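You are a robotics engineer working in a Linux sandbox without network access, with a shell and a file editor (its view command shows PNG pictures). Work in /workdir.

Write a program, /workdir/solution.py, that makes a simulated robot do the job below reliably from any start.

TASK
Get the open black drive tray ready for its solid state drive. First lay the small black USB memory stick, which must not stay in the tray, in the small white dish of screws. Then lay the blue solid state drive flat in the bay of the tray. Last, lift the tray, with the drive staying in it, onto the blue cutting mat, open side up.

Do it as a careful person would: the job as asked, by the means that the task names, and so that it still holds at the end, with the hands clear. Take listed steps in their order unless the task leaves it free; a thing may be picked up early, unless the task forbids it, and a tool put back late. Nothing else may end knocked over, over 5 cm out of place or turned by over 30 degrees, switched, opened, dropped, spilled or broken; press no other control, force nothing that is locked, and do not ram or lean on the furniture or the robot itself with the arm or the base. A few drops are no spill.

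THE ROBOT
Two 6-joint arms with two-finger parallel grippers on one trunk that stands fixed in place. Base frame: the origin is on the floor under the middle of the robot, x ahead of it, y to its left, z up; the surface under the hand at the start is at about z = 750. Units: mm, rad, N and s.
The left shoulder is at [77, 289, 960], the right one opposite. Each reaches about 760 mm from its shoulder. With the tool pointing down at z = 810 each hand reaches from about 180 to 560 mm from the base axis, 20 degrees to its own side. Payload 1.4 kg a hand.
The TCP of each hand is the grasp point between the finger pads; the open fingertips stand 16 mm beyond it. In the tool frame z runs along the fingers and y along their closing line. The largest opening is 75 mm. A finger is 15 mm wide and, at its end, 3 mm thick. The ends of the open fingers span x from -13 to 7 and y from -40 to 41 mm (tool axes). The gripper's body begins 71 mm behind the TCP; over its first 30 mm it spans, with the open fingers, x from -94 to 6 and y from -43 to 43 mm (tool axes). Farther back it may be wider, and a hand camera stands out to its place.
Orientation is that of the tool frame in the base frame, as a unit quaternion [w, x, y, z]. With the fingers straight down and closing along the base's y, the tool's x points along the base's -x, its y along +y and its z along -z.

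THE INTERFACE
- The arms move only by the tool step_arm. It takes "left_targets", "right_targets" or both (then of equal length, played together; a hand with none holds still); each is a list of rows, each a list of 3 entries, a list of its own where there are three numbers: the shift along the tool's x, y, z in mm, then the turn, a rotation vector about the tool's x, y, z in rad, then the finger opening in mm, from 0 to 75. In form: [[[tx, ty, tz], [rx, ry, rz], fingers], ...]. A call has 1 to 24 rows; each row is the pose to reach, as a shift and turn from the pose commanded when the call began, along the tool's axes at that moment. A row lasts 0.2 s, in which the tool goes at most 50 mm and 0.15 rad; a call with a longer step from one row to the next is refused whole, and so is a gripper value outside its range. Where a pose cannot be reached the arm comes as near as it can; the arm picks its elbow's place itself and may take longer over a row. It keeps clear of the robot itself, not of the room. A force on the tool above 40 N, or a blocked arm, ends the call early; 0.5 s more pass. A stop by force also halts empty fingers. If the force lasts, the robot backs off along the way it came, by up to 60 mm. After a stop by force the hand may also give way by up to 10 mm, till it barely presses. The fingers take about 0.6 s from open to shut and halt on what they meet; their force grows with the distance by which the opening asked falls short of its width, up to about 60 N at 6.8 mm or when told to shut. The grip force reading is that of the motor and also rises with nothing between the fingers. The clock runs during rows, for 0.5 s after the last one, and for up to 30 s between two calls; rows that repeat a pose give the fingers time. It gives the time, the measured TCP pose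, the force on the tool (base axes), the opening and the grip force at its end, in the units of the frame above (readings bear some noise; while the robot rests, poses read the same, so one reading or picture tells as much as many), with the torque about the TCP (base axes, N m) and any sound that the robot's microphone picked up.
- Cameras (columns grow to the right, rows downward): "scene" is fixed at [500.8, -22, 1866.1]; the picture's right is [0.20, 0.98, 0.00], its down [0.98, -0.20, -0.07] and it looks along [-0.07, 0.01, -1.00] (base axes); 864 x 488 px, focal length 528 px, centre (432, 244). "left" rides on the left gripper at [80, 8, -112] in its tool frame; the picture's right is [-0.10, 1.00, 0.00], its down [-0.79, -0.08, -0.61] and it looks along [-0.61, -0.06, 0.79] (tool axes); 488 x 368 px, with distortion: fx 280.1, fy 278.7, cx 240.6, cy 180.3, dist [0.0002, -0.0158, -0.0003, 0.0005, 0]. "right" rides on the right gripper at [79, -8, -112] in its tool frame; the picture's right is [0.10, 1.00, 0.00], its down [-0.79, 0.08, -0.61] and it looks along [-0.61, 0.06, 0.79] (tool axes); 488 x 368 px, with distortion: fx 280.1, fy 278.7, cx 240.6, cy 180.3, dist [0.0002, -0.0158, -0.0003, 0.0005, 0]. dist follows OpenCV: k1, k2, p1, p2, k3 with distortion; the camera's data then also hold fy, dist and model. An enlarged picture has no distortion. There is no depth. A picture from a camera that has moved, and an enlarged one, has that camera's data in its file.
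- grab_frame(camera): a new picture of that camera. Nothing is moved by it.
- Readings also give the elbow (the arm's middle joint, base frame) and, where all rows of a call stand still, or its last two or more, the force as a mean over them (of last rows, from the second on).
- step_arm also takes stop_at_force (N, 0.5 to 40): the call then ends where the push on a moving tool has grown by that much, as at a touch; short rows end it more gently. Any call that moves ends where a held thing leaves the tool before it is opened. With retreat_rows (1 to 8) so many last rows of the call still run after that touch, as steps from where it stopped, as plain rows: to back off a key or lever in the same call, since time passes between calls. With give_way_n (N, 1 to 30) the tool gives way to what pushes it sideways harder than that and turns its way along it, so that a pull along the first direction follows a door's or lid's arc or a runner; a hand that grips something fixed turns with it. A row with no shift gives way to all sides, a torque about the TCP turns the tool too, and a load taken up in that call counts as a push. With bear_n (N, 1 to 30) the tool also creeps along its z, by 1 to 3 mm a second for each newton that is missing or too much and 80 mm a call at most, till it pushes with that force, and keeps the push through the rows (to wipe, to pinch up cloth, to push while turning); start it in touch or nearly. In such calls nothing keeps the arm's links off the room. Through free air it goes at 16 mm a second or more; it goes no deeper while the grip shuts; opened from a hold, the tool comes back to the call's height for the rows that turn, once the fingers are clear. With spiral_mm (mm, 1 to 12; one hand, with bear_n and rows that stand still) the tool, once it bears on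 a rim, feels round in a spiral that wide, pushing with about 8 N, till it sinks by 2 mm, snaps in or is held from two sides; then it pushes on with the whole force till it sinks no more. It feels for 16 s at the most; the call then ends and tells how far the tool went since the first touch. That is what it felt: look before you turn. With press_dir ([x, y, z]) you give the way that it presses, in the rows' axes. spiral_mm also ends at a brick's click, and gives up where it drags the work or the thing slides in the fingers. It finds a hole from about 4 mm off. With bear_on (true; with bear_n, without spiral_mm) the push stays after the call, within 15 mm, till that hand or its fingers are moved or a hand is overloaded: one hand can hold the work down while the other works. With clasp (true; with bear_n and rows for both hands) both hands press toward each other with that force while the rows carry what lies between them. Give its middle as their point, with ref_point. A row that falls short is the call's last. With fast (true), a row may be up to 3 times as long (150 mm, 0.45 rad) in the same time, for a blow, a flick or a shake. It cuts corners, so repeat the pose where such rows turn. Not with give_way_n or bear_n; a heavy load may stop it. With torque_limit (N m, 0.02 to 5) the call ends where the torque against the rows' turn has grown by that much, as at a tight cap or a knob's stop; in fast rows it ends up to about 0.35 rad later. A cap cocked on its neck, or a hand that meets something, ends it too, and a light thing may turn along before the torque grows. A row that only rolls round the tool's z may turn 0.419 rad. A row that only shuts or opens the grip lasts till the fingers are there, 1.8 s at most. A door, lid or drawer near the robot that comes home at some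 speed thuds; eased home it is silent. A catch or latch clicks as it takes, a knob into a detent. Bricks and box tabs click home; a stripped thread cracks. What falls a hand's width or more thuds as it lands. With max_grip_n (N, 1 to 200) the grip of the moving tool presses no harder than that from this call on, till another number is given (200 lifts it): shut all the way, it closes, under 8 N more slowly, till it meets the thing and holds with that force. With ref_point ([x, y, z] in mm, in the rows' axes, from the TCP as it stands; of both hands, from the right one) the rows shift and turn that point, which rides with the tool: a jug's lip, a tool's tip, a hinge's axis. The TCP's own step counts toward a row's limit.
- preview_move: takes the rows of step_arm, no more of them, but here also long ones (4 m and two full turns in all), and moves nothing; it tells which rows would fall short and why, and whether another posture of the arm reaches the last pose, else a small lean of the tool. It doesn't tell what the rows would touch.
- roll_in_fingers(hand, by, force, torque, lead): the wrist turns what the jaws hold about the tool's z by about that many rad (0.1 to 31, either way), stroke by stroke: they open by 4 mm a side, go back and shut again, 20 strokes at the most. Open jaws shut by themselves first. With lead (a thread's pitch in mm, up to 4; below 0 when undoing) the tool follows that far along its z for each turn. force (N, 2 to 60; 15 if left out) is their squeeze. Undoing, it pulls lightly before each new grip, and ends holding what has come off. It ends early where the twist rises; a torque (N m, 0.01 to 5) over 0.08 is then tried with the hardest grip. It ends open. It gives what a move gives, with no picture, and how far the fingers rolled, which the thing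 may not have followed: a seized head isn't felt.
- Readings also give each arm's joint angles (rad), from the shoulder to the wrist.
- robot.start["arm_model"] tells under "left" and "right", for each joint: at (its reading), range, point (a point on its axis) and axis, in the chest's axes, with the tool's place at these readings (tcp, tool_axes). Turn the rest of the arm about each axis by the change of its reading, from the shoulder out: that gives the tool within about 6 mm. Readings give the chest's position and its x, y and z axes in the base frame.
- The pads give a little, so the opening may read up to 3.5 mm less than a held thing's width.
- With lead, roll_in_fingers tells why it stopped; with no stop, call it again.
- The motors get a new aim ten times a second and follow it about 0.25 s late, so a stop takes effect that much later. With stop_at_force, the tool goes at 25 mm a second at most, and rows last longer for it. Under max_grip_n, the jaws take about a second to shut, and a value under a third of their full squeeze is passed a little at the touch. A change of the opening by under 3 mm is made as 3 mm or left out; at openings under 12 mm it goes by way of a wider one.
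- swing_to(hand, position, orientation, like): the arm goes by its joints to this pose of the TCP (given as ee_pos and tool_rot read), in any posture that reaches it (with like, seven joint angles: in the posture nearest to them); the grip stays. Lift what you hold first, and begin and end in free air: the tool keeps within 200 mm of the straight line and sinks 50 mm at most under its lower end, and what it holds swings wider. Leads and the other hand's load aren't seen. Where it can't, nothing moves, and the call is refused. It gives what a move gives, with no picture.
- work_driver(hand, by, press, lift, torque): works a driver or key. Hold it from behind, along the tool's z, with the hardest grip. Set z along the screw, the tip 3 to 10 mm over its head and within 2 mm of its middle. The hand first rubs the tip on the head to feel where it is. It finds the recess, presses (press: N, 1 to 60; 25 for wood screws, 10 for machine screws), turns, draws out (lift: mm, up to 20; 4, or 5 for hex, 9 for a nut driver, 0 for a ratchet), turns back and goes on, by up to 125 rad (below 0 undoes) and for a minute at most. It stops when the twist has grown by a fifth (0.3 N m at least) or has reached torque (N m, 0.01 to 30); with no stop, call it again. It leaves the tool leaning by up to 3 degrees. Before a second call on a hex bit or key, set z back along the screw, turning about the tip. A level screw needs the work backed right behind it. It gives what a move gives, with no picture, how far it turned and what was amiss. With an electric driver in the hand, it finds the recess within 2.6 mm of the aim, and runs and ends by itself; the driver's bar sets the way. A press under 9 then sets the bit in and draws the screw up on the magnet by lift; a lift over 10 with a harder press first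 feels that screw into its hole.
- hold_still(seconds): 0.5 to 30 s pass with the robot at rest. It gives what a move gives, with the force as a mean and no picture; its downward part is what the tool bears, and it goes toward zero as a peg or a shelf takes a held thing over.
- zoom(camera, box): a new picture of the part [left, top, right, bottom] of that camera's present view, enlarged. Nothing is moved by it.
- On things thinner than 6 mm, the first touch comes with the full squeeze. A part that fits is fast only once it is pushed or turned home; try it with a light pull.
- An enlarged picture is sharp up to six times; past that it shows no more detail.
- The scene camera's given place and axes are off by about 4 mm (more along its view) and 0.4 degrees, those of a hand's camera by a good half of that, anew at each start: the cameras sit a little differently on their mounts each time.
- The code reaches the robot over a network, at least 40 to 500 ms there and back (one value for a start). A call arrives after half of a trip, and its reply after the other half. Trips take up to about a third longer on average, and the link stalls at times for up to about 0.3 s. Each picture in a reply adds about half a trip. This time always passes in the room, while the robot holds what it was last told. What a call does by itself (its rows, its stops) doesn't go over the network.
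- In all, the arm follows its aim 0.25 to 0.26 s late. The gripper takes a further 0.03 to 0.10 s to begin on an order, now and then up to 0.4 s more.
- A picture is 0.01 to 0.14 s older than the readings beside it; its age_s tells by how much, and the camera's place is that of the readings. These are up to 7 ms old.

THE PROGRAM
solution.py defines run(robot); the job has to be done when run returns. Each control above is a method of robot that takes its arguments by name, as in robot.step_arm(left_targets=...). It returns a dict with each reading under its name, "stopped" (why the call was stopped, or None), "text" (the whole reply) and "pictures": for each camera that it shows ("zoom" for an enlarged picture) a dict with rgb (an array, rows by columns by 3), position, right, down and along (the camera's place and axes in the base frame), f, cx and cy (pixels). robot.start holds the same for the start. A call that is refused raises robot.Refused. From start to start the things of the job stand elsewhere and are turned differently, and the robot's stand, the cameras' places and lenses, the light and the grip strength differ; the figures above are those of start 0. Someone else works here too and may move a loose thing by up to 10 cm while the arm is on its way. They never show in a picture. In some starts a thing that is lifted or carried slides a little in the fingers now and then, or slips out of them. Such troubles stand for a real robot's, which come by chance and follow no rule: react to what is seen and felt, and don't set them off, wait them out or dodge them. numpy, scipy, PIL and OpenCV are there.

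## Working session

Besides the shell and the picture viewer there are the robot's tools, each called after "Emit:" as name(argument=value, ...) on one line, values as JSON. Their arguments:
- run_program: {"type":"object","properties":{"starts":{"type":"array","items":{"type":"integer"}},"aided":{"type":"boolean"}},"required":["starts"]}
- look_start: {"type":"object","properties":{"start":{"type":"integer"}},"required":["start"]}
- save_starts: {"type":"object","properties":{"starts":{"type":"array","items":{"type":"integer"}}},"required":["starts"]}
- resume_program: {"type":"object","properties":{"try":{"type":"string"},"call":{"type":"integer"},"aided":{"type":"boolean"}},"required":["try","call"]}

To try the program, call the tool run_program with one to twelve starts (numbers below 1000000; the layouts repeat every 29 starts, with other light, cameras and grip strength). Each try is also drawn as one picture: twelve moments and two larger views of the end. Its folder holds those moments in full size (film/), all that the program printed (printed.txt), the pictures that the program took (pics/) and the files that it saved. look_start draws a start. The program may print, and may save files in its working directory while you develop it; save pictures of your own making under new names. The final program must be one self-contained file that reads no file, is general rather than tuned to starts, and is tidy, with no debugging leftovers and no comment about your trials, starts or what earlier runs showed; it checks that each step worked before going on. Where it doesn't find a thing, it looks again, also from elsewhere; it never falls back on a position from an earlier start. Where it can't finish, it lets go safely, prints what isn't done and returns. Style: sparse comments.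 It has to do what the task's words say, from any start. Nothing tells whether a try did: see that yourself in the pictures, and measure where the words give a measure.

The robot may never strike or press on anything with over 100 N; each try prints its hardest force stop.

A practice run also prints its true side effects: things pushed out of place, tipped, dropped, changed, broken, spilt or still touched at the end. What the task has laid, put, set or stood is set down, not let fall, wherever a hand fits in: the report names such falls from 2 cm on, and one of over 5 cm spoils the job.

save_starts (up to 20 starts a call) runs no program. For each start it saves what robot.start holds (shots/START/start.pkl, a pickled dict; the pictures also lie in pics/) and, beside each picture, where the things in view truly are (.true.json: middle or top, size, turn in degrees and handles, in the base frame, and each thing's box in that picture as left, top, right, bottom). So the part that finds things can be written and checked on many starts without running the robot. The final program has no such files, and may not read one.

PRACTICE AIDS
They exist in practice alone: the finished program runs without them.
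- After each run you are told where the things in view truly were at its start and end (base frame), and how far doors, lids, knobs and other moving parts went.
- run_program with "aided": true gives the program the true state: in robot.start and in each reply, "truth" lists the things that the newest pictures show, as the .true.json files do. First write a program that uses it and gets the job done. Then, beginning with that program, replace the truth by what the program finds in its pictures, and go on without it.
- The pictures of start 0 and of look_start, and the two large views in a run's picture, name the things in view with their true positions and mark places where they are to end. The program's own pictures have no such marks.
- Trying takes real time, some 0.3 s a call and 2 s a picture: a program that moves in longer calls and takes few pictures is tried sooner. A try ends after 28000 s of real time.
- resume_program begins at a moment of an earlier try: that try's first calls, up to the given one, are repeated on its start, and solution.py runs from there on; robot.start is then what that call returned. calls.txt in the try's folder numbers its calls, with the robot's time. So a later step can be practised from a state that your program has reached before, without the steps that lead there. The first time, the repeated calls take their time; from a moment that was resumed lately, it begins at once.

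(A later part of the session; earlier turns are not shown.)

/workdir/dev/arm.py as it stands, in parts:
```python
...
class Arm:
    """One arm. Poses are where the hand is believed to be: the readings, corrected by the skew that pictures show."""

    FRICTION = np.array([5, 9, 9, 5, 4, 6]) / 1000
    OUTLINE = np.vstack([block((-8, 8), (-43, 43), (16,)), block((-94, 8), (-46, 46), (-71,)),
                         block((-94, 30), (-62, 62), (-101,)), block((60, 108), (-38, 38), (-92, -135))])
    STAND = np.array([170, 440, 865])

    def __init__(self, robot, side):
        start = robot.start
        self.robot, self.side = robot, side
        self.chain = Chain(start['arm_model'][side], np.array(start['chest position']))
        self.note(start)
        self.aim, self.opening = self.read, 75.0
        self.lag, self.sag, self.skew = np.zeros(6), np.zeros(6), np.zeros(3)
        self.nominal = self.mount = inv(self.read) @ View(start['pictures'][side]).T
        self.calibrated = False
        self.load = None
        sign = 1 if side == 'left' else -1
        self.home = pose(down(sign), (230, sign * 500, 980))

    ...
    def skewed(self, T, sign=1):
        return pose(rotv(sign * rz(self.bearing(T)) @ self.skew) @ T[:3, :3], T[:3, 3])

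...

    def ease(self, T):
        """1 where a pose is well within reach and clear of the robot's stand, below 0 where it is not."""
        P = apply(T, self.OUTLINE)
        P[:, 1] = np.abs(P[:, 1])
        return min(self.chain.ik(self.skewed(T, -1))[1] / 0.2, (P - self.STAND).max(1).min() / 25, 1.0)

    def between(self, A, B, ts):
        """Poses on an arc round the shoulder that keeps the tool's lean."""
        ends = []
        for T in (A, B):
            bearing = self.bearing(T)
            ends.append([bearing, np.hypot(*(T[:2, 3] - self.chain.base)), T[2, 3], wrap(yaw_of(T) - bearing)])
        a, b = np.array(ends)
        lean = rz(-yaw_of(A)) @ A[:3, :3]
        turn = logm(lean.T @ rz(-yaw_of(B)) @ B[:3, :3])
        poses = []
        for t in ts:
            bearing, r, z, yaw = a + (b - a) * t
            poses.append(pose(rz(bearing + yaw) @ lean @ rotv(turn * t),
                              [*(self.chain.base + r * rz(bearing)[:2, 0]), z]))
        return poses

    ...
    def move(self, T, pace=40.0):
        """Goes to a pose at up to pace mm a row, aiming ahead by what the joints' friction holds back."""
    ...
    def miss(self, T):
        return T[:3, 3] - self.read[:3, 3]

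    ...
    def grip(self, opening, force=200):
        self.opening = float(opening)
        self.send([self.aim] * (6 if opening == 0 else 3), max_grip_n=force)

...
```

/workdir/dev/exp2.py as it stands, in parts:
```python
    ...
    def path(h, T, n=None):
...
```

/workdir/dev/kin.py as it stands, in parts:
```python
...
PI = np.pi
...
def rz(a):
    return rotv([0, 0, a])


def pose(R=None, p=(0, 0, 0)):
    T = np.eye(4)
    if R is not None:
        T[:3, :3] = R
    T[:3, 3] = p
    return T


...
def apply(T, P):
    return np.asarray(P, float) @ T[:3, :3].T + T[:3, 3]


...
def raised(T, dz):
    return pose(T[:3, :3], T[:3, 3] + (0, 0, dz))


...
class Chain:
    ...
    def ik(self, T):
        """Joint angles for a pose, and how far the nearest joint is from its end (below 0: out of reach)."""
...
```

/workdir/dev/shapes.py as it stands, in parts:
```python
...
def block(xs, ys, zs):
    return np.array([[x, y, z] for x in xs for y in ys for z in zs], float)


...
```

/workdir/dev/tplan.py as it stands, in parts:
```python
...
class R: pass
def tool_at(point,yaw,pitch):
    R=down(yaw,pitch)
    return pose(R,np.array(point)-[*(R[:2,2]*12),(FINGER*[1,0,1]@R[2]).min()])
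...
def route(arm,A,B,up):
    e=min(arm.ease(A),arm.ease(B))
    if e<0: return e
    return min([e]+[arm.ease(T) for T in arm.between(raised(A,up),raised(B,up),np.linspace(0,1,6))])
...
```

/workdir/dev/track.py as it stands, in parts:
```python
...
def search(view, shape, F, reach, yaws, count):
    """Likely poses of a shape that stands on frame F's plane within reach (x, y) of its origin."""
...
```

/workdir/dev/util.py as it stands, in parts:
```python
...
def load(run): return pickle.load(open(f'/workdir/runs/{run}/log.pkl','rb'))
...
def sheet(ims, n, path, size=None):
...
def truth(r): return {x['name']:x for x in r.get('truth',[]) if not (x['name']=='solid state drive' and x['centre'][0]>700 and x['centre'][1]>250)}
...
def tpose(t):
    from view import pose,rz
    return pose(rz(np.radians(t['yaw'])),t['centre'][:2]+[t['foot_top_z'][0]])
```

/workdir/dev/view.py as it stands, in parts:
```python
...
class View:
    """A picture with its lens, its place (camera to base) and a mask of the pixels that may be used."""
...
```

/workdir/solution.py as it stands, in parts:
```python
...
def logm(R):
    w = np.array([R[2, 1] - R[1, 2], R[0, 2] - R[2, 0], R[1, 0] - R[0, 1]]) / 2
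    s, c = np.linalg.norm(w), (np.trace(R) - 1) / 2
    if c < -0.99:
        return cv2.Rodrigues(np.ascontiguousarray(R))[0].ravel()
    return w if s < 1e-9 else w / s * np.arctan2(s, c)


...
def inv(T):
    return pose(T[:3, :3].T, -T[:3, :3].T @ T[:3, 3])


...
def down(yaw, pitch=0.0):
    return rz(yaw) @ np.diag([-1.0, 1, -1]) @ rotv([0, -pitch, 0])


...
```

```bash
cd /workdir; cat > dev/tplan2.py <<'E'
exec(open('dev/tplan.py').read().split('for i in range(29)')[0])
def why(arm,T):
    P=apply(T,arm.OUTLINE); P[:,1]=abs(P[:,1]); q,room=arm.chain.ik(T)
    return round(room,2),round((P-arm.STAND).max(1).min())
for i in (3,5,7,21,22,23,24,25,26,27):
    s=pickle.load(open(f'shots/{i}/start.pkl','rb')); t=truth({'truth':json.load(open(f'shots/{i}/pics/000_scene.true.json'))['things']})
    r=R(); r.start=s; arms=[Arm(r,'left'),Arm(r,'right')]
    print(i,[(t[n]['centre'][:2],t[n]['yaw']) for n in('enclosure tray','solid state drive','screw dish')])
    tray,drive,dish=[tpose(t[n]) for n in('enclosure tray','solid state drive','screw dish')]
    stick=tray@pose(rz(PI/2),(-20,0,5))
    for X,Y,pt in ((stick,dish@pose(None,(0,0,8)),(-5,0,2.5)),(drive,tray@pose(None,(-16.4,0,5)),(0,0,1))):
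        o=[]
        for arm in arms:
            for p in np.radians([0,8,-8,15,-15,22,-22,30,-30]):
                for y in (0,PI):
                    G=tool_at(pt,y,p)
                    for f in (0,PI):
                        A,B=X@G,Y@pose(rz(f))@G
                        o.append((round(min(route(arm,A,B,45),1),2),-abs(round(np.degrees(p))),arm.side[0],round(np.degrees(p)),why(arm,A),why(arm,B)))
        o.sort(reverse=True); print('   ',o[:3])
E
python3 dev/tplan2.py | sed 's/np.float64//g'
```

```text
3 [([428.0, 39.0], -98.0), ([317.0, 294.0], -108.0), ([275.0, -235.0], -20.0)]
    [((0.03), -30, 'r', -30, ((0.01), 111), ((0.55), 58)), ((-0.04), -22, 'r', -22, ((-0.01), 119), ((0.69), 39)), ((-0.14), -15, 'r', -15, ((-0.03), 128), ((0.82), 28))]
    [(1.0, 0, 'l', 0, ((0.72), 77), ((0.62), 186)), (1.0, 0, 'l', 0, ((0.37), 59), ((0.62), 186)), (1.0, -8, 'l', 8, ((0.66), 71), ((0.73), 188))]
5 [([309.0, -40.0], -125.0), ([225.0, 139.0], 111.0), ([284.0, -288.0], 59.0)]
    [(1.0, 0, 'r', 0, ((0.47), 34), ((0.65), 28)), (1.0, -8, 'r', -8, ((0.8), 49), ((0.71), 31)), (1.0, -15, 'r', -15, ((0.76), 61), ((0.8), 39))]
    [((0.45), -30, 'r', 30, ((1.15), 11), ((0.78), 21)), ((0.32), -30, 'l', -30, ((0.52), 8), ((0.51), 93)), ((0.32), -30, 'l', -30, ((0.52), 8), ((0.34), 19))]
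7 [([362.0, -46.0], 28.0), ([213.0, 172.0], 90.0), ([405.0, -212.0], 105.0)]
    [(1.0, 0, 'r', 0, ((0.81), 78), ((0.61), 166)), (1.0, 0, 'r', 0, ((0.81), 78), ((0.59), 152)), (1.0, 0, 'r', 0, ((0.4), 92), ((0.64), 169))]
    [((-0.12), 0, 'l', 0, ((0.53), -3), ((0.62), 64)), ((-0.12), 0, 'l', 0, ((0.53), -3), ((0.39), 65)), ((-0.12), 0, 'l', 0, ((-0.01), -3), ((0.62), 64))]
21 [([339.0, 53.0], -131.0), ([260.0, 241.0], 138.0), ([286.0, -154.0], -164.0)]
    [(1.0, -8, 'l', 8, ((1.0), 57), ((0.33), 29)), (1.0, -15, 'r', -15, ((0.58), 95), ((0.69), 28)), (1.0, -15, 'r', -15, ((0.5), 47), ((0.67), 36))]
    [(1.0, -22, 'l', -22, ((0.74), 28), ((0.78), 111)), (1.0, -22, 'l', -22, ((0.74), 28), ((0.76), 48)), (1.0, -30, 'l', -30, ((0.59), 35), ((0.78), 42))]
22 [([379.0, -46.0], -124.0), ([240.0, 159.0], 98.0), ([335.0, -323.0], 34.0)]
    [(1.0, 0, 'r', 0, ((0.7), 105), ((0.88), 50)), (1.0, 0, 'r', 0, ((0.31), 103), ((0.92), 58)), (1.0, -8, 'r', 8, ((0.77), 89), ((0.75), 34))]
    [((0.76), -30, 'r', 30, ((1.08), 19), ((1.02), 93)), ((0.67), -22, 'r', 22, ((0.88), 17), ((1.19), 100)), ((0.59), -15, 'r', 15, ((0.68), 15), ((1.06), 107))]
23 [([326.0, -48.0], -30.0), ([256.0, 218.0], -25.0), ([246.0, -306.0], -158.0)]
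    [(1.0, -15, 'r', -15, ((0.42), 65), ((0.75), 28)), ((0.62), -8, 'r', -8, ((0.61), 57), ((0.64), 15)), ((0.55), -22, 'r', -22, ((0.22), 73), ((0.76), 37))]
    [((0.32), -8, 'l', -8, ((0.79), 8), ((0.38), 43)), ((-0.17), -15, 'l', -15, ((0.83), 19), ((0.11), 56)), ((-0.24), 0, 'l', 0, ((0.64), -6), ((0.63), 29))]
24 [([302.0, 56.0], -66.0), ([460.0, 240.0], 109.0), ([430.0, -215.0], -56.0)]
    [((0.77), -8, 'r', -8, ((0.34), 19), ((0.73), 174)), ((0.77), -8, 'r', -8, ((0.34), 19), ((0.28), 151)), ((0.21), 0, 'r', 0, ((0.58), 5), ((0.82), 165))]
    [(1.0, 0, 'l', 0, ((0.76), 219), ((0.9), 47)), (1.0, -8, 'l', 8, ((0.87), 213), ((1.02), 39)), (1.0, -8, 'l', -8, ((0.64), 224), ((0.71), 53))]
25 [([414.0, -76.0], -92.0), ([234.0, 197.0], 60.0), ([294.0, -277.0], 86.0)]
    [(1.0, 0, 'r', 0, ((0.63), 130), ((0.6), 60)), (1.0, 0, 'r', 0, ((0.63), 130), ((0.49), 56)), (1.0, -8, 'r', 8, ((0.82), 111), ((0.57), 59))]
    [((0.45), -30, 'l', 30, ((0.22), 11), ((0.88), 182)), ((0.16), -22, 'l', 22, ((0.36), 4), ((0.71), 181)), ((-0.17), -15, 'l', 15, ((0.43), -4), ((0.53), 180))]
26 [([344.0, -45.0], -47.0), ([244.0, 137.0], -151.0), ([383.0, -233.0], -25.0)]
    [(1.0, 0, 'r', 0, ((0.76), 52), ((0.9), 95)), (1.0, -8, 'r', 8, ((0.98), 38), ((1.0), 77)), (1.0, -8, 'r', -8, ((0.54), 63), ((0.74), 109))]
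    [((0.32), -8, 'l', -8, ((0.75), 8), ((0.3), 72)), ((0.12), -22, 'l', 22, ((0.02), 4), ((1.22), 29)), ((-0.17), -15, 'l', 15, ((0.12), -4), ((1.05), 38))]
27 [([263.0, 38.0], 110.0), ([268.0, 228.0], -147.0), ([315.0, -267.0], -18.0)]
    [(1.0, -15, 'r', -15, ((0.39), 25), ((0.71), 64)), ((0.58), -8, 'r', -8, ((0.57), 14), ((0.86), 50)), ((0.39), -22, 'r', -22, ((0.19), 34), ((0.57), 80))]
    [((0.82), -22, 'l', -22, ((0.82), 28), ((0.28), 42)), ((0.75), -15, 'l', -15, ((0.82), 19), ((0.47), 36)), ((0.32), -8, 'l', -8, ((0.72), 8), ((0.65), 31))]
```

```bash
cd /workdir; ls runs/005_start2/film runs/004_start5/film; python3 -c "
import cv2,glob
for f in sorted(glob.glob('runs/005_start2/film/*.png')): print(f,cv2.imread(f).shape)"
```

```text
runs/004_start5/film:
00_0s.png
01_8s.png
02_8s.png
03_22s.png
04_28s.png
05_35s.png
06_42s.png
07_48s.png
08_55s.png
09_66s.png
10_73s.png
11_76s.png

runs/005_start2/film:
00_0s.png
01_8s.png
02_13s.png
03_18s.png
04_24s.png
05_29s.png
06_39s.png
07_44s.png
08_49s.png
09_54s.png
10_60s.png
11_61s.png
runs/005_start2/film/00_0s.png (400, 640, 3)
runs/005_start2/film/01_8s.png (400, 640, 3)
runs/005_start2/film/02_13s.png (400, 640, 3)
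runs/005_start2/film/03_18s.png (400, 640, 3)
runs/005_start2/film/04_24s.png (400, 640, 3)
runs/005_start2/film/05_29s.png (400, 640, 3)
runs/005_start2/film/06_39s.png (400, 640, 3)
runs/005_start2/film/07_44s.png (400, 640, 3)
runs/005_start2/film/08_49s.png (400, 640, 3)
runs/005_start2/film/09_54s.png (400, 640, 3)
runs/005_start2/film/10_60s.png (400, 640, 3)
runs/005_start2/film/11_61s.png (400, 640, 3)
```

View /workdir/runs/004_start5/film.png

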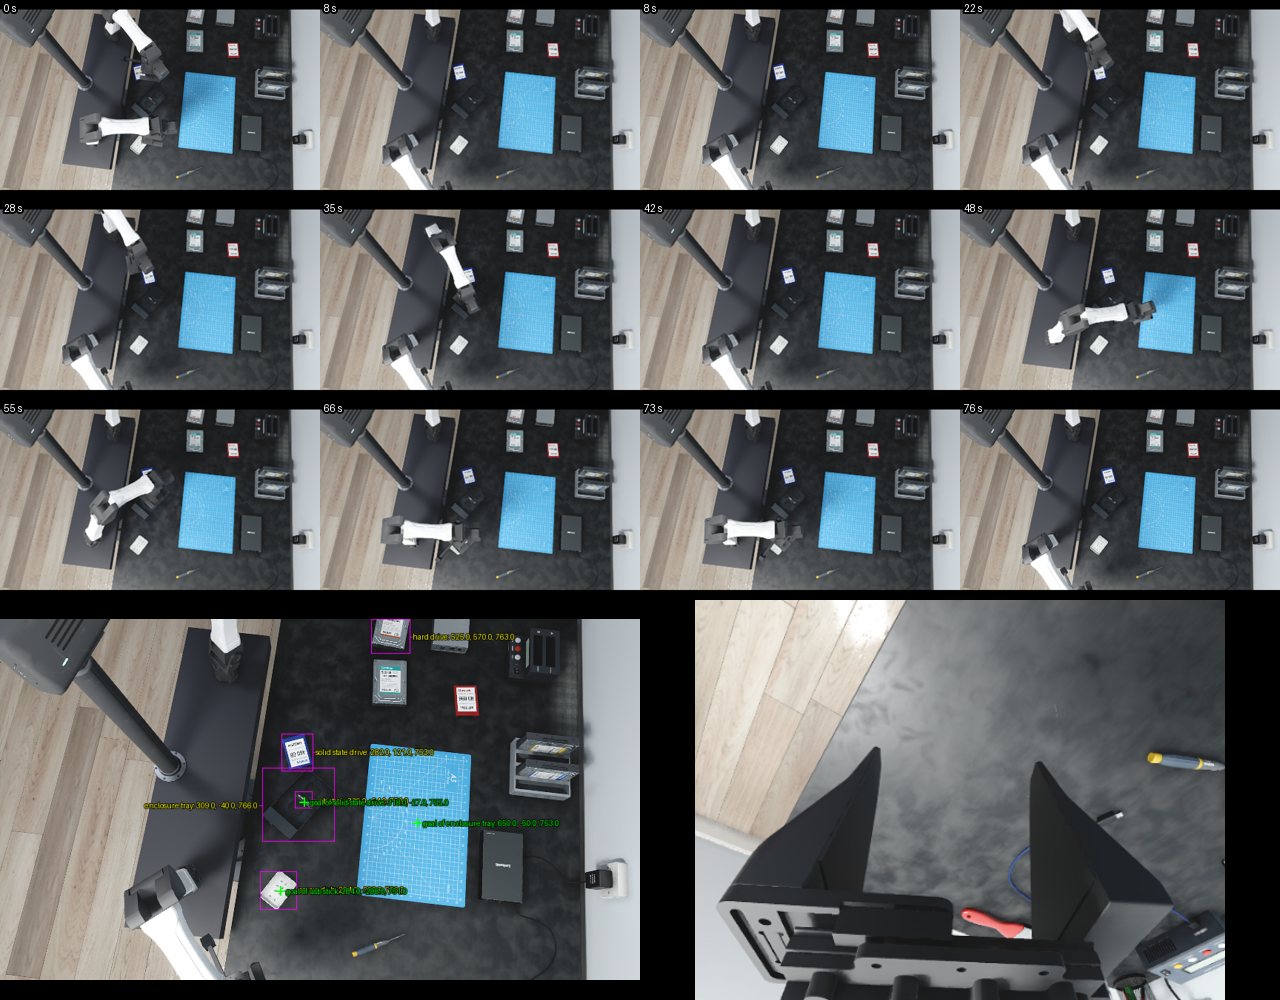

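```bash
cd /workdir; cat > dev/build.py <<'E'
import sys,re
main=sys.argv[1]; dev='dev' in sys.argv[2:]
out=[]
for f in ['kin','view','shapes','track','arm',main]+(['devlog'] if dev else []):
    s=open(f'/workdir/dev/{f}.py').read()
    s=re.sub(r'(?m)^from \w+ import \*\n','',s)
    if not dev: s=re.sub(r'(?m)^.*# DEV\n','',s)
    out.append(s.strip('\n'))
open('/workdir/solution.py','w').write('\n\n\n'.join(out)+'\n')
E
cat > dev/exp3.py <<'E'
import pickle
def run(robot):
    L,R=Arm(robot,'left'),Arm(robot,'right')
    L.move(L.home); R.move(R.home)
    print(L.miss(L.home),R.miss(R.home),L.sag,R.sag)
    first=True
    for yaw in (0,-45,-90,-135):
        for p in (0,-15,15,30):
            Rm=down(np.radians(yaw),np.radians(p))
            P=[pose(Rm,(330,170,900))]+[pose(Rm,(x,170,767)) for x in np.arange(330,100,-10)]
            rows=[[ (inv(L.aim)@T)[:3,3].tolist(), logm((inv(L.aim)@T)[:3,:3]).tolist(),75] for T in P]
            r=robot.preview_move(left_targets=rows)
            print(yaw,p,[round(L.ease(T),1) for T in P[1::4]],r['text'][:400].replace('\n',' | '))
    log=[]
    def shot(tag,A,B):
        L.move(A); R.move(B)
        log.append((tag,robot.grab_frame(camera='left'),robot.grab_frame(camera='right'),robot.zoom(camera='scene',box=View(robot.start['pictures']['scene']).box(apply(R.read,block((-150,150),(-150,150),(-50,))),50)),L.read,R.read))
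    for yaw in (0,PI/2,-PI/2+.6):
        shot('r',pose(down(-PI/2,1.35),(430,200,900)),pose(down(yaw,0),(430,-110,820)))
    R.move(R.home)
    for T in (pose(down(0,-0.4),(330,170,830)),pose(down(0,0),(400,170,800)),pose(down(0,-0.3),(300,170,900))):
        L.move(raised(T,60)); L.move(T)
        log.append(('s',robot.grab_frame(camera='left'),None,None,L.read,R.read))
    pickle.dump(log,open('log.pkl','wb'))
E
python3 dev/build.py exp3
```

```text
(no output)
```

Emit:
run_program(starts=[7], aided=true)

```text
start 7: the program ran to its end; ended at 64 s after 46 calls; force stops 0; side effects: none; picture: runs/006_start7/film.png
truly, at the start (base frame, mm): usb stick middle [344.0, -55.0, 759.0], turned 118.0 degrees; white screw dish top [405.0, -212.0, 751.0], turned 105.0 degrees; solid state drive middle [213.0, 172.0, 753.0], turned 90.0 degrees; black enclosure tray bay top [348.0, -54.0, 755.0], turned 28.0 degrees; enclosure tray middle [362.0, -46.0, 766.0], turned 28.0 degrees; blue cutting mat top [650.0, -50.0, 753.0], turned -90.0 degrees; drive screw middle [392.0, -190.0, 755.0], turned -167.0 degrees; drive screw middle [394.0, -207.0, 754.0], turned -42.0 degrees; drive screw middle [405.0, -185.0, 754.0], turned -119.0 degrees; drive screw middle [408.0, -198.0, 754.0], turned 0.0 degrees; drive screw middle [402.0, -219.0, 754.0], turned -53.0 degrees; screw dish middle [405.0, -212.0, 756.0], turned 105.0 degrees; drive screw middle [415.0, -216.0, 755.0], turned 143.0 degrees; hard drive middle [535.0, 375.0, 763.0], turned -86.0 degrees; cutting mat middle [649.0, -49.0, 751.0], turned -90.0 degrees; screwdriver middle [574.0, -398.0, 757.0], turned -153.0 degrees
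truly, at the end (base frame, mm): usb stick middle [344.0, -55.0, 759.0], turned 118.0 degrees; white screw dish top [405.0, -212.0, 751.0], turned 105.0 degrees; solid state drive middle [213.0, 172.0, 753.0], turned 90.0 degrees; black enclosure tray bay top [348.0, -54.0, 755.0], turned 28.0 degrees; enclosure tray middle [362.0, -46.0, 766.0], turned 28.0 degrees; blue cutting mat top [650.0, -50.0, 753.0], turned -90.0 degrees; black enclosure power switch middle [442.0, 5.0, 767.0], turned to -12.0 degrees (shut -12.0, open 12.0); hard drive middle [535.0, 375.0, 763.0], turned -86.0 degrees; square usb plug middle [546.0, -531.0, 756.0], turned 160.0 degrees; screwdriver middle [574.0, -398.0, 757.0], turned -153.0 degrees; screw dish middle [405.0, -212.0, 756.0], turned 105.0 degrees
truly, parts that move: grey enclosure power switch turns from -12 (shut) to 12 (open) degrees: -12 at the start, -12 to -12 on the way, -12 at the end; black enclosure power switch turns from -12 (shut) to 12 (open) degrees: -12 at the start, -12 to -12 on the way, -12 at the end
all short: row 13, 14, 15, 16, 17, 18, 19, 20, 21, 22, 23, 24 (row 13: the arm would meet the robot's body; short by 8.0 mm and 0.0 rad; no clear posture reaches the last pose from here)
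-90 -15 [1.0, 1.0, np.float64(0.7), np.float64(-0.9), np.float64(-1.8), np.float64(-3.3)] left hand would fall short: row 13, 14, 15, 16, 17, 18, 19, 20, 21, 22, 23, 24 (row 13: the arm would meet the robot's body; short by 8.0 mm and 0.0 rad; no clear posture reaches the last pose from here)
-90 15 [1.0, 1.0, np.float64(0.7), np.float64(-0.3), np.float64(-1.7), np.float64(-3.3)] left hand would fall short: row 13, 14, 15, 16, 17, 18, 19, 20, 21, 22, 23, 24 (row 13: the arm would meet the robot's body; short by 8.0 mm and 0.0 rad; no clear posture reaches the last pose from here)
-90 30 [1.0, 1.0, np.float64(0.7), np.float64(-0.9), np.float64(-1.7), np.float64(-3.3)] left hand would fall short: row 13, 14, 15, 16, 17, 18, 19, 20, 21, 22, 23, 24 (row 13: the arm would meet the robot's body; short by 8.0 mm and 0.0 rad; no clear posture reaches the last pose from here)
-135 0 [1.0, np.float64(0.4), np.float64(-0.8), np.float64(-1.1), np.float64(-1.4), np.float64(-3.0)] left hand would fall short: row 1, 2, 3, 4, 5, 6, 7, 8, 9, 10, 11, 12, 13, 14, 15, 16, 17, 18, 19, 20, 21, 22, 23, 24 (row 1: joint 6 at its end (1 is at the shoulder); short by 183.0 mm and 1.518 rad; no clear posture reaches the last pose from here)
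-135 -15 [1.0, np.float64(-0.3), np.float64(-1.2), np.float64(-2.1), np.float64(-2.1), np.float64(-2.9)] left hand would fall short: row 1, 2, 3, 4, 5, 6, 7, 8, 9, 10, 11, 12, 13, 14, 15, 16, 17, 18, 19, 20, 21, 22, 23, 24 (row 1: joint 6 at its end (1 is at the shoulder); short by 179.0 mm and 1.484 rad; no clear posture reaches the last pose from here)
-135 15 [np.float64(0.7), 1.0, np.float64(-0.1), np.float64(-0.2), np.float64(-1.6), np.float64(-3.2)] left hand would fall short: row 1, 2, 3, 4, 5, 6, 7, 8, 9, 10, 11, 12, 13, 14, 15, 16, 17, 18, 19, 20, 21, 22, 23, 24 (row 1: joint 6 at its end (1 is at the shoulder); short by 186.0 mm and 1.536 rad; no clear posture reaches the last pose from here)
-135 30 [np.float64(-0.2), np.float64(0.0), np.float64(0.3), np.float64(-0.0), np.float64(-1.6), np.float64(-3.2)] left hand would fall short: row 1, 2, 3, 4, 5, 6, 7, 8, 9, 10, 11, 12, 13, 14, 15, 16, 17, 18, 19, 20, 21, 22, 23, 24 (row 1: joint 6 at its end (1 is at the shoulder); short by 188.0 mm and 1.553 rad; no clear posture reaches the last pose from here)
```

```bash
cd /workdir; sed -e 's/np.float64//g' -e 's/left hand would fall short: row [0-9, ]*//' runs/006_start7/printed.txt | cut -c1-200; python3 -c "
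import sys; sys.path.insert(0,'dev')
from util import *
L=load('006_start7')
ims=[]
for e in L:
    for r in e[1:4]:
        if r: ims.append(list(r['pictures'].values())[0]['rgb'])
sheet(ims,3,'dev/a.png',(488,368))"
```

```text
[1.1 0.4 1.5] [ 2.4 -0.1 -2. ] [-1.19313838e-03  7.32415998e-05 -6.63230781e-03  2.49738856e-03
 -5.95178295e-03 -1.81229903e-03] [ 0.00044316  0.01117627 -0.00358648 -0.0019517  -0.00849669  0.0060832 ]
0 0 [1.0, (0.5), (-0.2), (-0.2), (-0.3), (-1.9)] (row 19: the arm would meet the robot's body; short by 11.0 mm and 0.0 rad; no clear posture reaches the last pose from here)
0 -15 [1.0, 1.0, (0.8), (0.3), (-0.5), (-2.1)] (row 19: the arm would meet the robot's body; short by 4.0 mm and 0.0 rad; no clear posture reaches the last pose from here)
0 15 [(0.8), (-0.3), (-1.5), (-1.5), (-1.5), (-1.7)] (row 6: the arm would meet the robot's body; short by 4.0 mm and 0.0 rad; no clear posture reaches the last pose from here)
0 30 [(-0.0), (-1.4), (-2.4), (-2.9), (-2.9), (-2.9)] (row 4: the arm would meet the robot's body; short by 5.0 mm and 0.0 rad; no clear posture reaches the last pose from here)
-45 0 [1.0, (0.7), (-0.2), (-0.2), (-1.4), (-3.0)] (row 15: the arm would meet the robot's body; short by 13.0 mm and 0.0 rad; no clear posture reaches the last pose from here)
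-45 -15 [1.0, 1.0, (0.8), (0.0), (-1.6), (-3.2)] (row 16: the arm would meet the robot's body; short by 12.0 mm and 0.0 rad; no clear posture reaches the last pose from here)
-45 15 [1.0, (0.1), (-1.5), (-1.5), (-1.5), (-2.9)] (row 10: the arm would meet the robot's body; short by 5.0 mm and 0.0 rad; no clear posture reaches the last pose from here)
-45 30 [(0.8), (-0.8), (-1.8), (-2.9), (-2.9), (-2.9)] (row 9: the arm would meet the robot's body; short by 10.0 mm and 0.0 rad; no clear posture reaches the last pose from here)
-90 0 [1.0, 1.0, (0.7), (-0.2), (-1.7), (-3.3)] (row 13: the arm would meet the robot's body; short by 8.0 mm and 0.0 rad; no clear posture reaches the last pose from here)
-90 -15 [1.0, 1.0, (0.7), (-0.9), (-1.8), (-3.3)] (row 13: the arm would meet the robot's body; short by 8.0 mm and 0.0 rad; no clear posture reaches the last pose from here)
-90 15 [1.0, 1.0, (0.7), (-0.3), (-1.7), (-3.3)] (row 13: the arm would meet the robot's body; short by 8.0 mm and 0.0 rad; no clear posture reaches the last pose from here)
-90 30 [1.0, 1.0, (0.7), (-0.9), (-1.7), (-3.3)] (row 13: the arm would meet the robot's body; short by 8.0 mm and 0.0 rad; no clear posture reaches the last pose from here)
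-135 0 [1.0, (0.4), (-0.8), (-1.1), (-1.4), (-3.0)] (row 1: joint 6 at its end (1 is at the shoulder); short by 183.0 mm and 1.518 rad; no clear posture reaches the last pose from here)
-135 -15 [1.0, (-0.3), (-1.2), (-2.1), (-2.1), (-2.9)] (row 1: joint 6 at its end (1 is at the shoulder); short by 179.0 mm and 1.484 rad; no clear posture reaches the last pose from here)
-135 15 [(0.7), 1.0, (-0.1), (-0.2), (-1.6), (-3.2)] (row 1: joint 6 at its end (1 is at the shoulder); short by 186.0 mm and 1.536 rad; no clear posture reaches the last pose from here)
-135 30 [(-0.2), (0.0), (0.3), (-0.0), (-1.6), (-3.2)] (row 1: joint 6 at its end (1 is at the shoulder); short by 188.0 mm and 1.553 rad; no clear posture reaches the last pose from here)
```

View /workdir/dev/a.png

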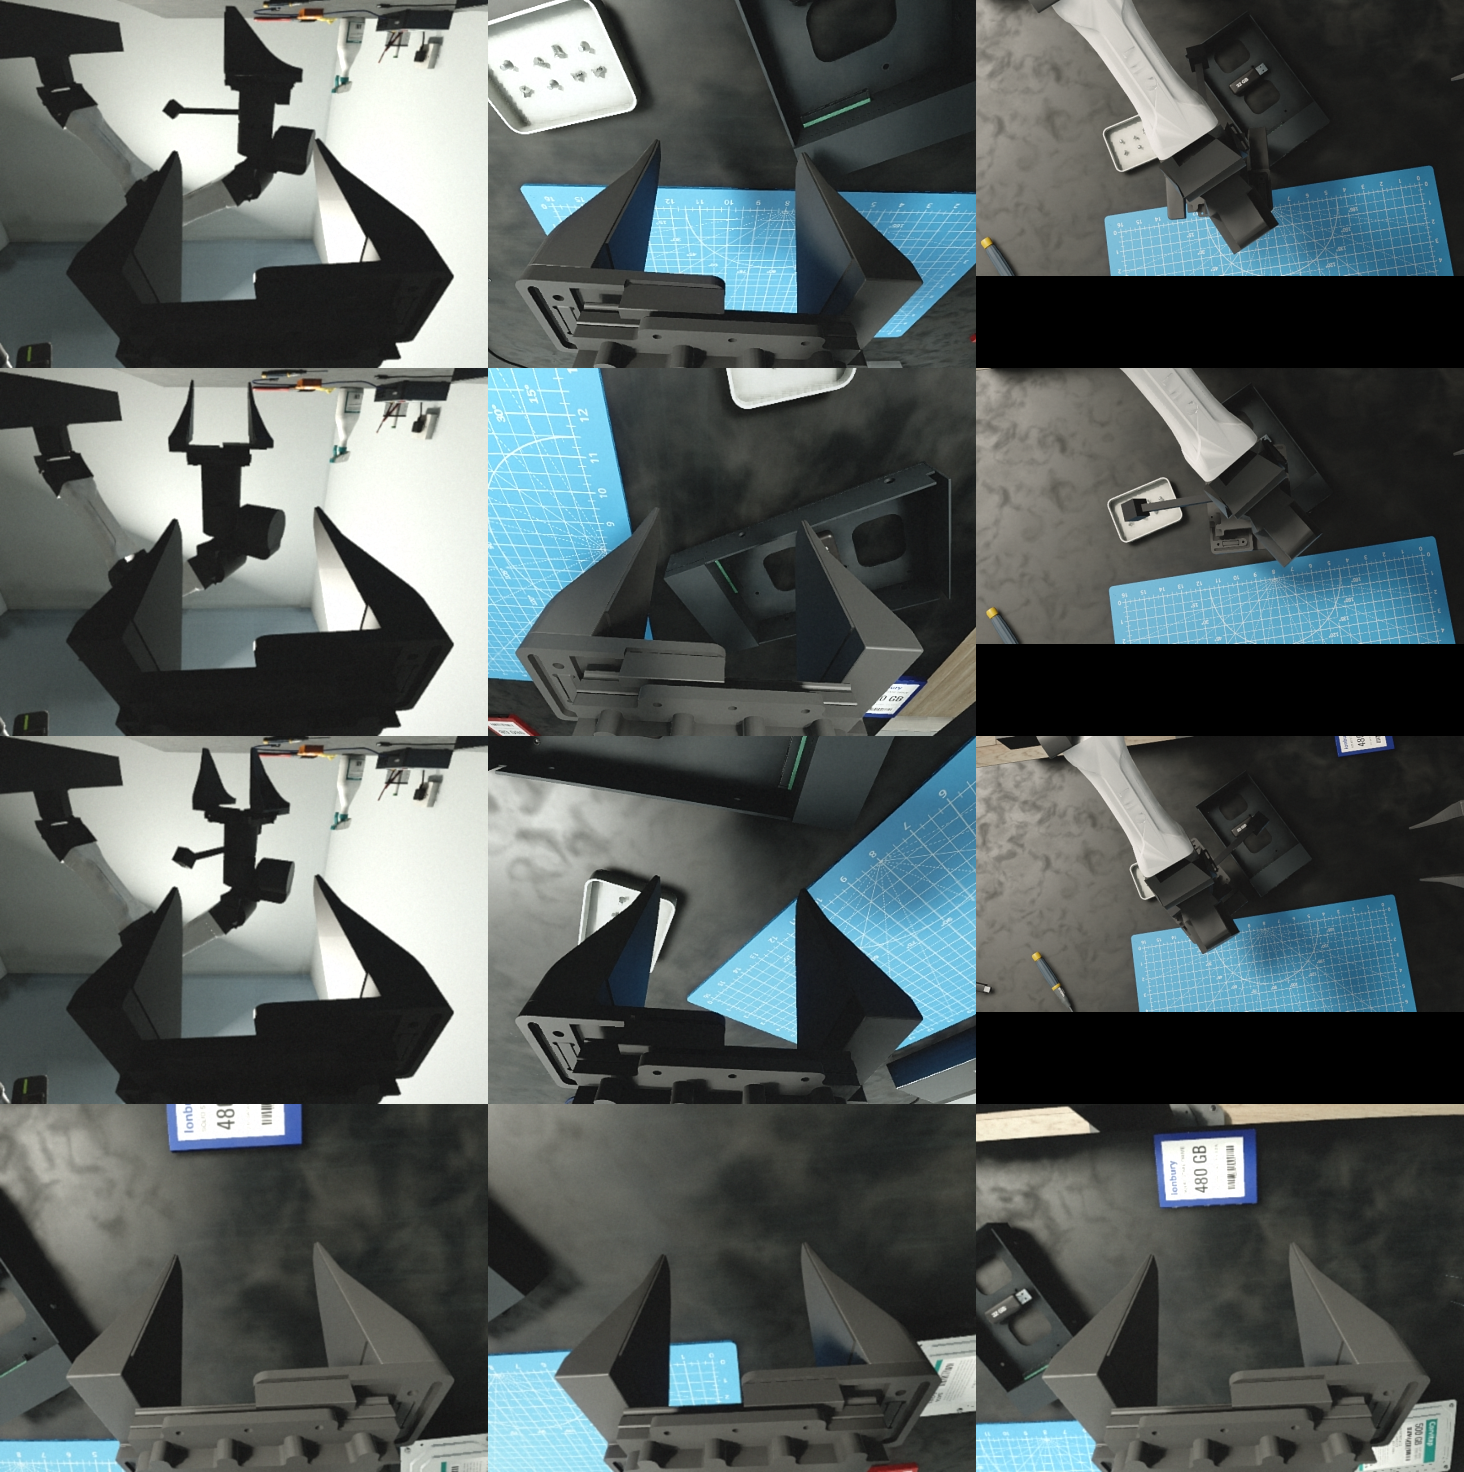

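```bash
cd /workdir; cat > dev/exp4.py <<'E'
import pickle,re
def run(robot):
    L,R=Arm(robot,'left'),Arm(robot,'right')
    R.move(R.home); L.move(pose(down(-0.4),(330,170,900)))
    rng=np.random.default_rng(0); log=[]
    def probe(P,g):
        rows=[[ (inv(L.aim)@T)[:3,3].tolist(), logm((inv(L.aim)@T)[:3,:3]).tolist(),g] for T in P]
        t=robot.preview_move(left_targets=rows)['text']
        m=re.search(r'\(row (\d+): (.*?); short by ([\d.]+) mm and ([\d.]+)',t)
        return (int(m[1]),m[2],float(m[3]),float(m[4])) if m else t
    for k in range(260):
        if k==180: L.grip(24)
        yaw=np.radians(rng.uniform(-125,75)); p=np.radians(rng.uniform(-35,35)); z=rng.choice([767,767,781,812,840]); g=75 if k<180 else 24
        Rm=down(yaw,p)
        P=[pose(Rm,(340,230,900))]+[pose(Rm,(x,230,z)) for x in np.arange(340,110,-10)]
        log.append((yaw,p,z,g,P,probe(P,g)))
    reach=[]
    for k in range(40):
        yaw=np.radians(rng.uniform(-100,100)); p=np.radians(rng.uniform(-15,35)); Rm=down(yaw,p)
        P=[pose(Rm,(440,300,850))]+[pose(Rm,(x,300,781)) for x in np.arange(480,710,10)]
        r=probe(P,24); print(round(np.degrees(yaw)),round(np.degrees(p)),r, [round(L.chain.ik(P[i])[1],2) for i in range(r[0]-4,r[0])] if type(r)==tuple and r[0]>3 else '', L.chain.ik(P[r[0]-2])[0].round(2) if type(r)==tuple else '')
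    pickle.dump((log,L.aim,L.read),open('log.pkl','wb'))
E
python3 dev/build.py exp4
```

```text
(no output)
```

Emit:
run_program(starts=[7], aided=true)

```text
start 7: the program ran to its end; ended at 33 s after 303 calls; force stops 0; side effects: none; picture: runs/007_start7/film.png
truly, at the start (base frame, mm): usb stick middle [344.0, -55.0, 759.0], turned 118.0 degrees; white screw dish top [405.0, -212.0, 751.0], turned 105.0 degrees; solid state drive middle [213.0, 172.0, 753.0], turned 90.0 degrees; black enclosure tray bay top [348.0, -54.0, 755.0], turned 28.0 degrees; enclosure tray middle [362.0, -46.0, 766.0], turned 28.0 degrees; blue cutting mat top [650.0, -50.0, 753.0], turned -90.0 degrees; drive screw middle [392.0, -190.0, 755.0], turned -167.0 degrees; drive screw middle [394.0, -207.0, 754.0], turned -42.0 degrees; drive screw middle [405.0, -185.0, 754.0], turned -119.0 degrees; drive screw middle [408.0, -198.0, 754.0], turned 0.0 degrees; drive screw middle [402.0, -219.0, 754.0], turned -53.0 degrees; screw dish middle [405.0, -212.0, 756.0], turned 105.0 degrees; drive screw middle [415.0, -216.0, 755.0], turned 143.0 degrees; hard drive middle [535.0, 375.0, 763.0], turned -86.0 degrees; cutting mat middle [649.0, -49.0, 751.0], turned -90.0 degrees; screwdriver middle [574.0, -398.0, 757.0], turned -153.0 degrees
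truly, at the end (base frame, mm): usb stick middle [344.0, -55.0, 759.0], turned 118.0 degrees; white screw dish top [405.0, -212.0, 751.0], turned 105.0 degrees; solid state drive middle [213.0, 172.0, 753.0], turned 90.0 degrees; black enclosure tray bay top [348.0, -54.0, 755.0], turned 28.0 degrees; enclosure tray middle [362.0, -46.0, 766.0], turned 28.0 degrees; blue cutting mat top [650.0, -50.0, 753.0], turned -90.0 degrees; hard drive middle [535.0, 375.0, 763.0], turned -86.0 degrees; square usb plug middle [546.0, -531.0, 756.0], turned 160.0 degrees; drive screw middle [405.0, -185.0, 754.0], turned -119.0 degrees; drive screw middle [392.0, -190.0, 755.0], turned -167.0 degrees; screwdriver middle [574.0, -398.0, 757.0], turned -153.0 degrees; drive screw middle [402.0, -219.0, 754.0], turned -53.0 degrees; drive screw middle [394.0, -207.0, 754.0], turned -42.0 degrees; drive screw middle [408.0, -198.0, 754.0], turned 0.0 degrees; screw dish middle [405.0, -212.0, 756.0], turned 105.0 degrees; drive screw middle [415.0, -216.0, 755.0], turned 143.0 degrees
m this posture", 5.0, 0.0) [np.float64(0.32), np.float64(0.18), np.float64(-0.02), np.float64(-0.34)] [-0.04  1.31  0.52  1.25  1.63  0.72]
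0 -5 (8, 'joint 4 at its end (1 is at the shoulder)', 11.0, 0.0) [np.float64(0.23), np.float64(0.05), np.float64(-0.31), np.float64(-0.39)] [ 0.    1.46  0.24  1.53  1.57 -0.  ]
86 -5 (13, "the arm can't take that pose from this posture", 5.0, 0.0) [np.float64(0.31), np.float64(0.17), np.float64(-0.04), np.float64(-0.34)] [-0.11  1.33  0.5   1.32  1.48  1.39]
12 15 (16, "the arm can't take that pose from this posture", 9.0, 0.0) [np.float64(0.27), np.float64(0.11), np.float64(-0.19), np.float64(-0.37)] [0.   1.39 0.35 1.15 1.63 0.21]
72 8 (14, "the arm can't take that pose from this posture", 10.0, 0.0) [np.float64(0.25), np.float64(0.08), np.float64(-0.31), np.float64(-0.38)] [-0.03  1.44  0.24  1.41  1.71  1.21]
66 11 (14, "the arm can't take that pose from this posture", 6.0, 0.0) [np.float64(0.3), np.float64(0.16), np.float64(-0.07), np.float64(-0.35)] [-0.02  1.33  0.47  1.26  1.75  1.13]
91 21 (14, "the arm can't take that pose from this posture", 10.0, 0.0) [np.float64(0.25), np.float64(0.09), np.float64(-0.3), np.float64(-0.38)] [0.03 1.44 0.24 1.48 1.93 1.63]
82 32 (15, "the arm can't take that pose from this posture", 11.0, 0.0) [np.float64(0.24), np.float64(0.07), np.float64(-0.31), np.float64(-0.39)] [0.09 1.46 0.24 1.42 2.13 1.53]
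60 -9 (10, 'joint 4 at its end (1 is at the shoulder)', 10.0, 0.0) [np.float64(0.24), np.float64(0.08), np.float64(-0.31), np.float64(-0.38)] [-0.11  1.47  0.24  1.52  1.45  0.93]
-75 16 (15, "the arm can't take that pose from this posture", 12.0, 0.0) [np.float64(0.23), np.float64(0.05), np.float64(-0.32), np.float64(-0.39)] [-0.01  1.44  0.24  1.39  1.3  -1.31]
-46 4 (12, "the arm can't take that pose from this posture", 7.0, 0.0) [np.float64(0.31), np.float64(0.16), np.float64(-0.06), np.float64(-0.35)] [ 0.04  1.33  0.48  1.28  1.52 -0.75]
-65 23 (16, "the arm can't take that pose from this posture", 6.0, 0.0) [np.float64(0.31), np.float64(0.16), np.float64(-0.05), np.float64(-0.35)] [-0.04  1.32  0.49  1.17  1.2  -1.15]
71 -8 (11, 'joint 4 at its end (1 is at the shoulder)', 7.0, 0.0) [np.float64(0.29), np.float64(0.14), np.float64(-0.1), np.float64(-0.36)] [-0.12  1.37  0.44  1.4   1.44  1.11]
3 5 (12, "the arm can't take that pose from this posture", 12.0, 0.0) [np.float64(0.23), np.float64(0.06), np.float64(-0.31), np.float64(-0.39)] [-0.    1.45  0.24  1.37  1.58  0.06]
```

```bash
cd /workdir; cat > dev/t10.py <<'E'
import sys; sys.path.insert(0,'/workdir/dev')
from util import *
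from arm import *
from scipy.optimize import least_squares
log,aim,read=load('007_start7')
D=[]
for yaw,p,z,g,P,r in log:
    if type(r)==tuple and 'body' in r[1] and r[0]>2:
        x=P[r[0]-1][0,3]; D.append((yaw,p,z,g,x+min(r[2],13),r))
    elif type(r)!=tuple: D.append((yaw,p,z,g,None,r[:30]))
print(len(D), sum(d[4] is None for d in D), [round(d[5][2]) for d in D if d[4]][:40])
D=[d for d in D if d[4]]
def pts(v,g):
    out=[];rad=[]
    for s in (-1,1):
        Q=np.array([(v[0],g/2+3,16),(v[1],g/2+v[2],v[3]),(v[1],g/2+v[2],v[4]),(v[5],g/2+v[6],v[7]),(v[8],v[9],v[10]),(v[11],v[12],v[13])])*[1,s,1]
        out.append(Q); rad+= [0]*6
    out.append([(v[14],8,v[15])]); rad.append(v[16])
    return np.vstack(out),np.array(rad)
def thr(v,d):
    Q,rad=pts(v,d[3]); W=Q@down(d[0],d[1]).T+[0,0,d[2]]
    # edges between the points are sampled
    E=[(0,1),(1,2),(0,3),(2,5),(3,4),(1,3)]
    S=[W];R=[rad]
    for o in (0,6):
        for a,b in E:
            t=np.linspace(0,1,12)[:,None]; S.append(W[a+o]*(1-t)+W[b+o]*t); R.append(np.zeros(12))
    W=np.vstack(S); rad=np.concatenate(R)
    dz=np.maximum(np.maximum(W[:,2]-v[18],v[19]-W[:,2]),0)
    ext=np.where(dz<=rad,np.sqrt(np.maximum(rad**2-dz**2,0)),-(dz-rad)*6)
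    return (v[17]-W[:,0]+ext).max()
v0=np.array([7,7,24,-55,-85,-60,22,-60,-94,45,-80,0,45,-100,80,-112,22,166,857,800.])
sg=np.array([2,3,5,8,8,10,8,8,3,10,10,10,10,10,5,5,5,4,8,20.])
f=lambda v:np.r_[[thr(v,d)-d[4] for d in D],(v-v0)/sg*2]
print(np.percentile(f(v0)[:len(D)],[0,5,25,50,75,95,100]))
v=least_squares(f,v0,loss='soft_l1',f_scale=3,diff_step=1e-3).x
print(v.round(1)); r=f(v)[:len(D)]; print(np.percentile(r,[0,5,25,50,75,95,100]))
for k in np.argsort(-abs(r))[:14]: d=D[k]; print(round(np.degrees(d[0])),round(np.degrees(d[1])),d[2],d[3],round(d[4]),round(r[k]))
E
python3 dev/t10.py
```

```text
256 0 [5, 12, 9, 12, 8, 5, 8, 12, 8, 12, 5, 4, 11, 12, 9, 8, 12, 7, 6, 4, 5, 10, 5, 10, 12, 11, 12, 5, 5, 4, 11, 8, 6, 8, 13, 13, 6, 11, 3, 12]
[-55.18 -16.98  -0.53   1.43   3.24  41.21  65.72]
[   9.9   11.9   24.   -50.9  -84.3  -69.1   35.2  -64.1  -92.8   44.9  -79.    -2.1   41.  -100.1   81.9 -128.3   20.2  161.2  860.5  798.5]
[-54.64 -21.76  -1.58   0.19   1.68   4.23  14.3 ]
-10 34 840 75 251 -55
-12 31 840 24 244 -54
-33 18 840 24 230 -40
-13 5 840 75 225 -40
-4 1 840 24 210 -36
-29 22 840 75 238 -33
-35 26 840 24 228 -33
-30 25 840 75 237 -30
-27 34 840 75 240 -29
-8 4 812 75 211 -27
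-3 8 781 24 212 -26
-39 24 840 24 219 -24
-8 16 812 75 218 -22
-12 -1 812 75 206 -22
```

```bash
cd /workdir; python3 - <<'E'
s=open('dev/arm.py').read()
a=s.index('    OUTLINE ='); b=s.index('    def __init__')
s=s[:a]+'''    JAW = np.array([(7, 3, 16), (-4, 3, 16), (7, 6, -4), (-20, 4, -4), (7, 13, -25), (-32, 12, -25), (7, 19, -40),
                    (-48, 22, -42), (8, 24, -55), (-66, 31, -64), (8, 24, -85), (-66, 24, -85)])
    BODY = np.vstack([block((-94, 0), (-45, 45), (-79, -100)), block((60, 102), (-21, 21), (-100, -133))])

'''+s[b:]
a=s.index('    def ease'); b=s.index('    def between')
s=s[:a]+'''    def ease(self, T, opening=75):
        """1 where a pose is well within reach and clear of the robot's stand, below 0 where it is not."""
        T = self.skewed(T, -1)
        jaw = self.JAW + (0, opening / 2, 0)
        x, y, z = apply(T, np.vstack([jaw, jaw * (1, -1, 1), self.BODY])).T
        plate = np.max([x - 165, z - 859, 795 - z], axis=0).min()
        shoulder = np.hypot(x - self.chain.base[0], y - self.chain.base[1]).min() - 75
        return min(self.chain.ik(T)[1] / 0.25, plate / 16, shoulder / 16, 1.0)

'''+s[b:]
open('dev/arm.py','w').write(s)
E
cat > dev/t11.py <<'E'
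import sys; sys.path.insert(0,'/workdir/dev')
from util import *
from arm import *
log,aim,read=load('007_start7')
class R: pass
r=R(); r.start=pickle.load(open('shots/7/start.pkl','rb')); A=Arm(r,'left')
res=[]
for yaw,p,z,g,P,r in log:
    if type(r)==tuple and 'body' in r[1] and r[0]>2:
        x=P[r[0]-1][0,3]+min(r[2],13)
        for xx in np.arange(340,100,-1):
            if A.ease(pose(down(yaw,p),(xx,230,z)),g)<0: break
        if A.chain.ik(pose(down(yaw,p),(xx,230,z)))[1]>0.01: res.append((xx-x,np.degrees(yaw),np.degrees(p),z,g,x))
res=np.array(res); print(np.percentile(res[:,0],[0,5,25,50,75,95,100])); o=np.argsort(res[:,0]); print(res[o[:12]].round(0)); print(res[o[-12:]].round(0))
E
python3 dev/t11.py
```

```text
[-22.    -7.    -1.     1.5   12.25  44.    72.  ]
[[ -22. -123.   15.  781.   75.  256.]
 [ -11. -103.    9.  812.   75.  230.]
 [ -10. -122.   22.  767.   75.  252.]
 [ -10. -122.   18.  812.   75.  229.]
 [ -10.  -96.   -7.  840.   75.  218.]
 [ -10. -124.  -12.  767.   75.  275.]
 [  -9. -123.   -9.  767.   75.  272.]
 [  -8.   53.   23.  840.   75.  212.]
 [  -8. -121.    6.  781.   75.  262.]
 [  -8.   30.   22.  840.   24.  188.]
 [  -8. -120.  -24.  781.   75.  275.]
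 [  -7. -110.    2.  781.   24.  233.]]
[[ 46.   4.   8. 812.  75. 182.]
 [ 47.   4.   8. 812.  75. 181.]
 [ 52.  40.  13. 781.  75. 219.]
 [ 53. -40.  26. 840.  75. 209.]
 [ 53. -50.  15. 781.  24. 208.]
 [ 54.   1.  28. 812.  24. 248.]
 [ 55.  37.  12. 781.  75. 218.]
 [ 55. -11.  28. 812.  24. 248.]
 [ 62.  -0.   6. 767.  24. 215.]
 [ 65. -14.   7. 767.  75. 214.]
 [ 67.  10.   5. 767.  24. 209.]
 [ 72.  17.   5. 767.  75. 204.]]
```

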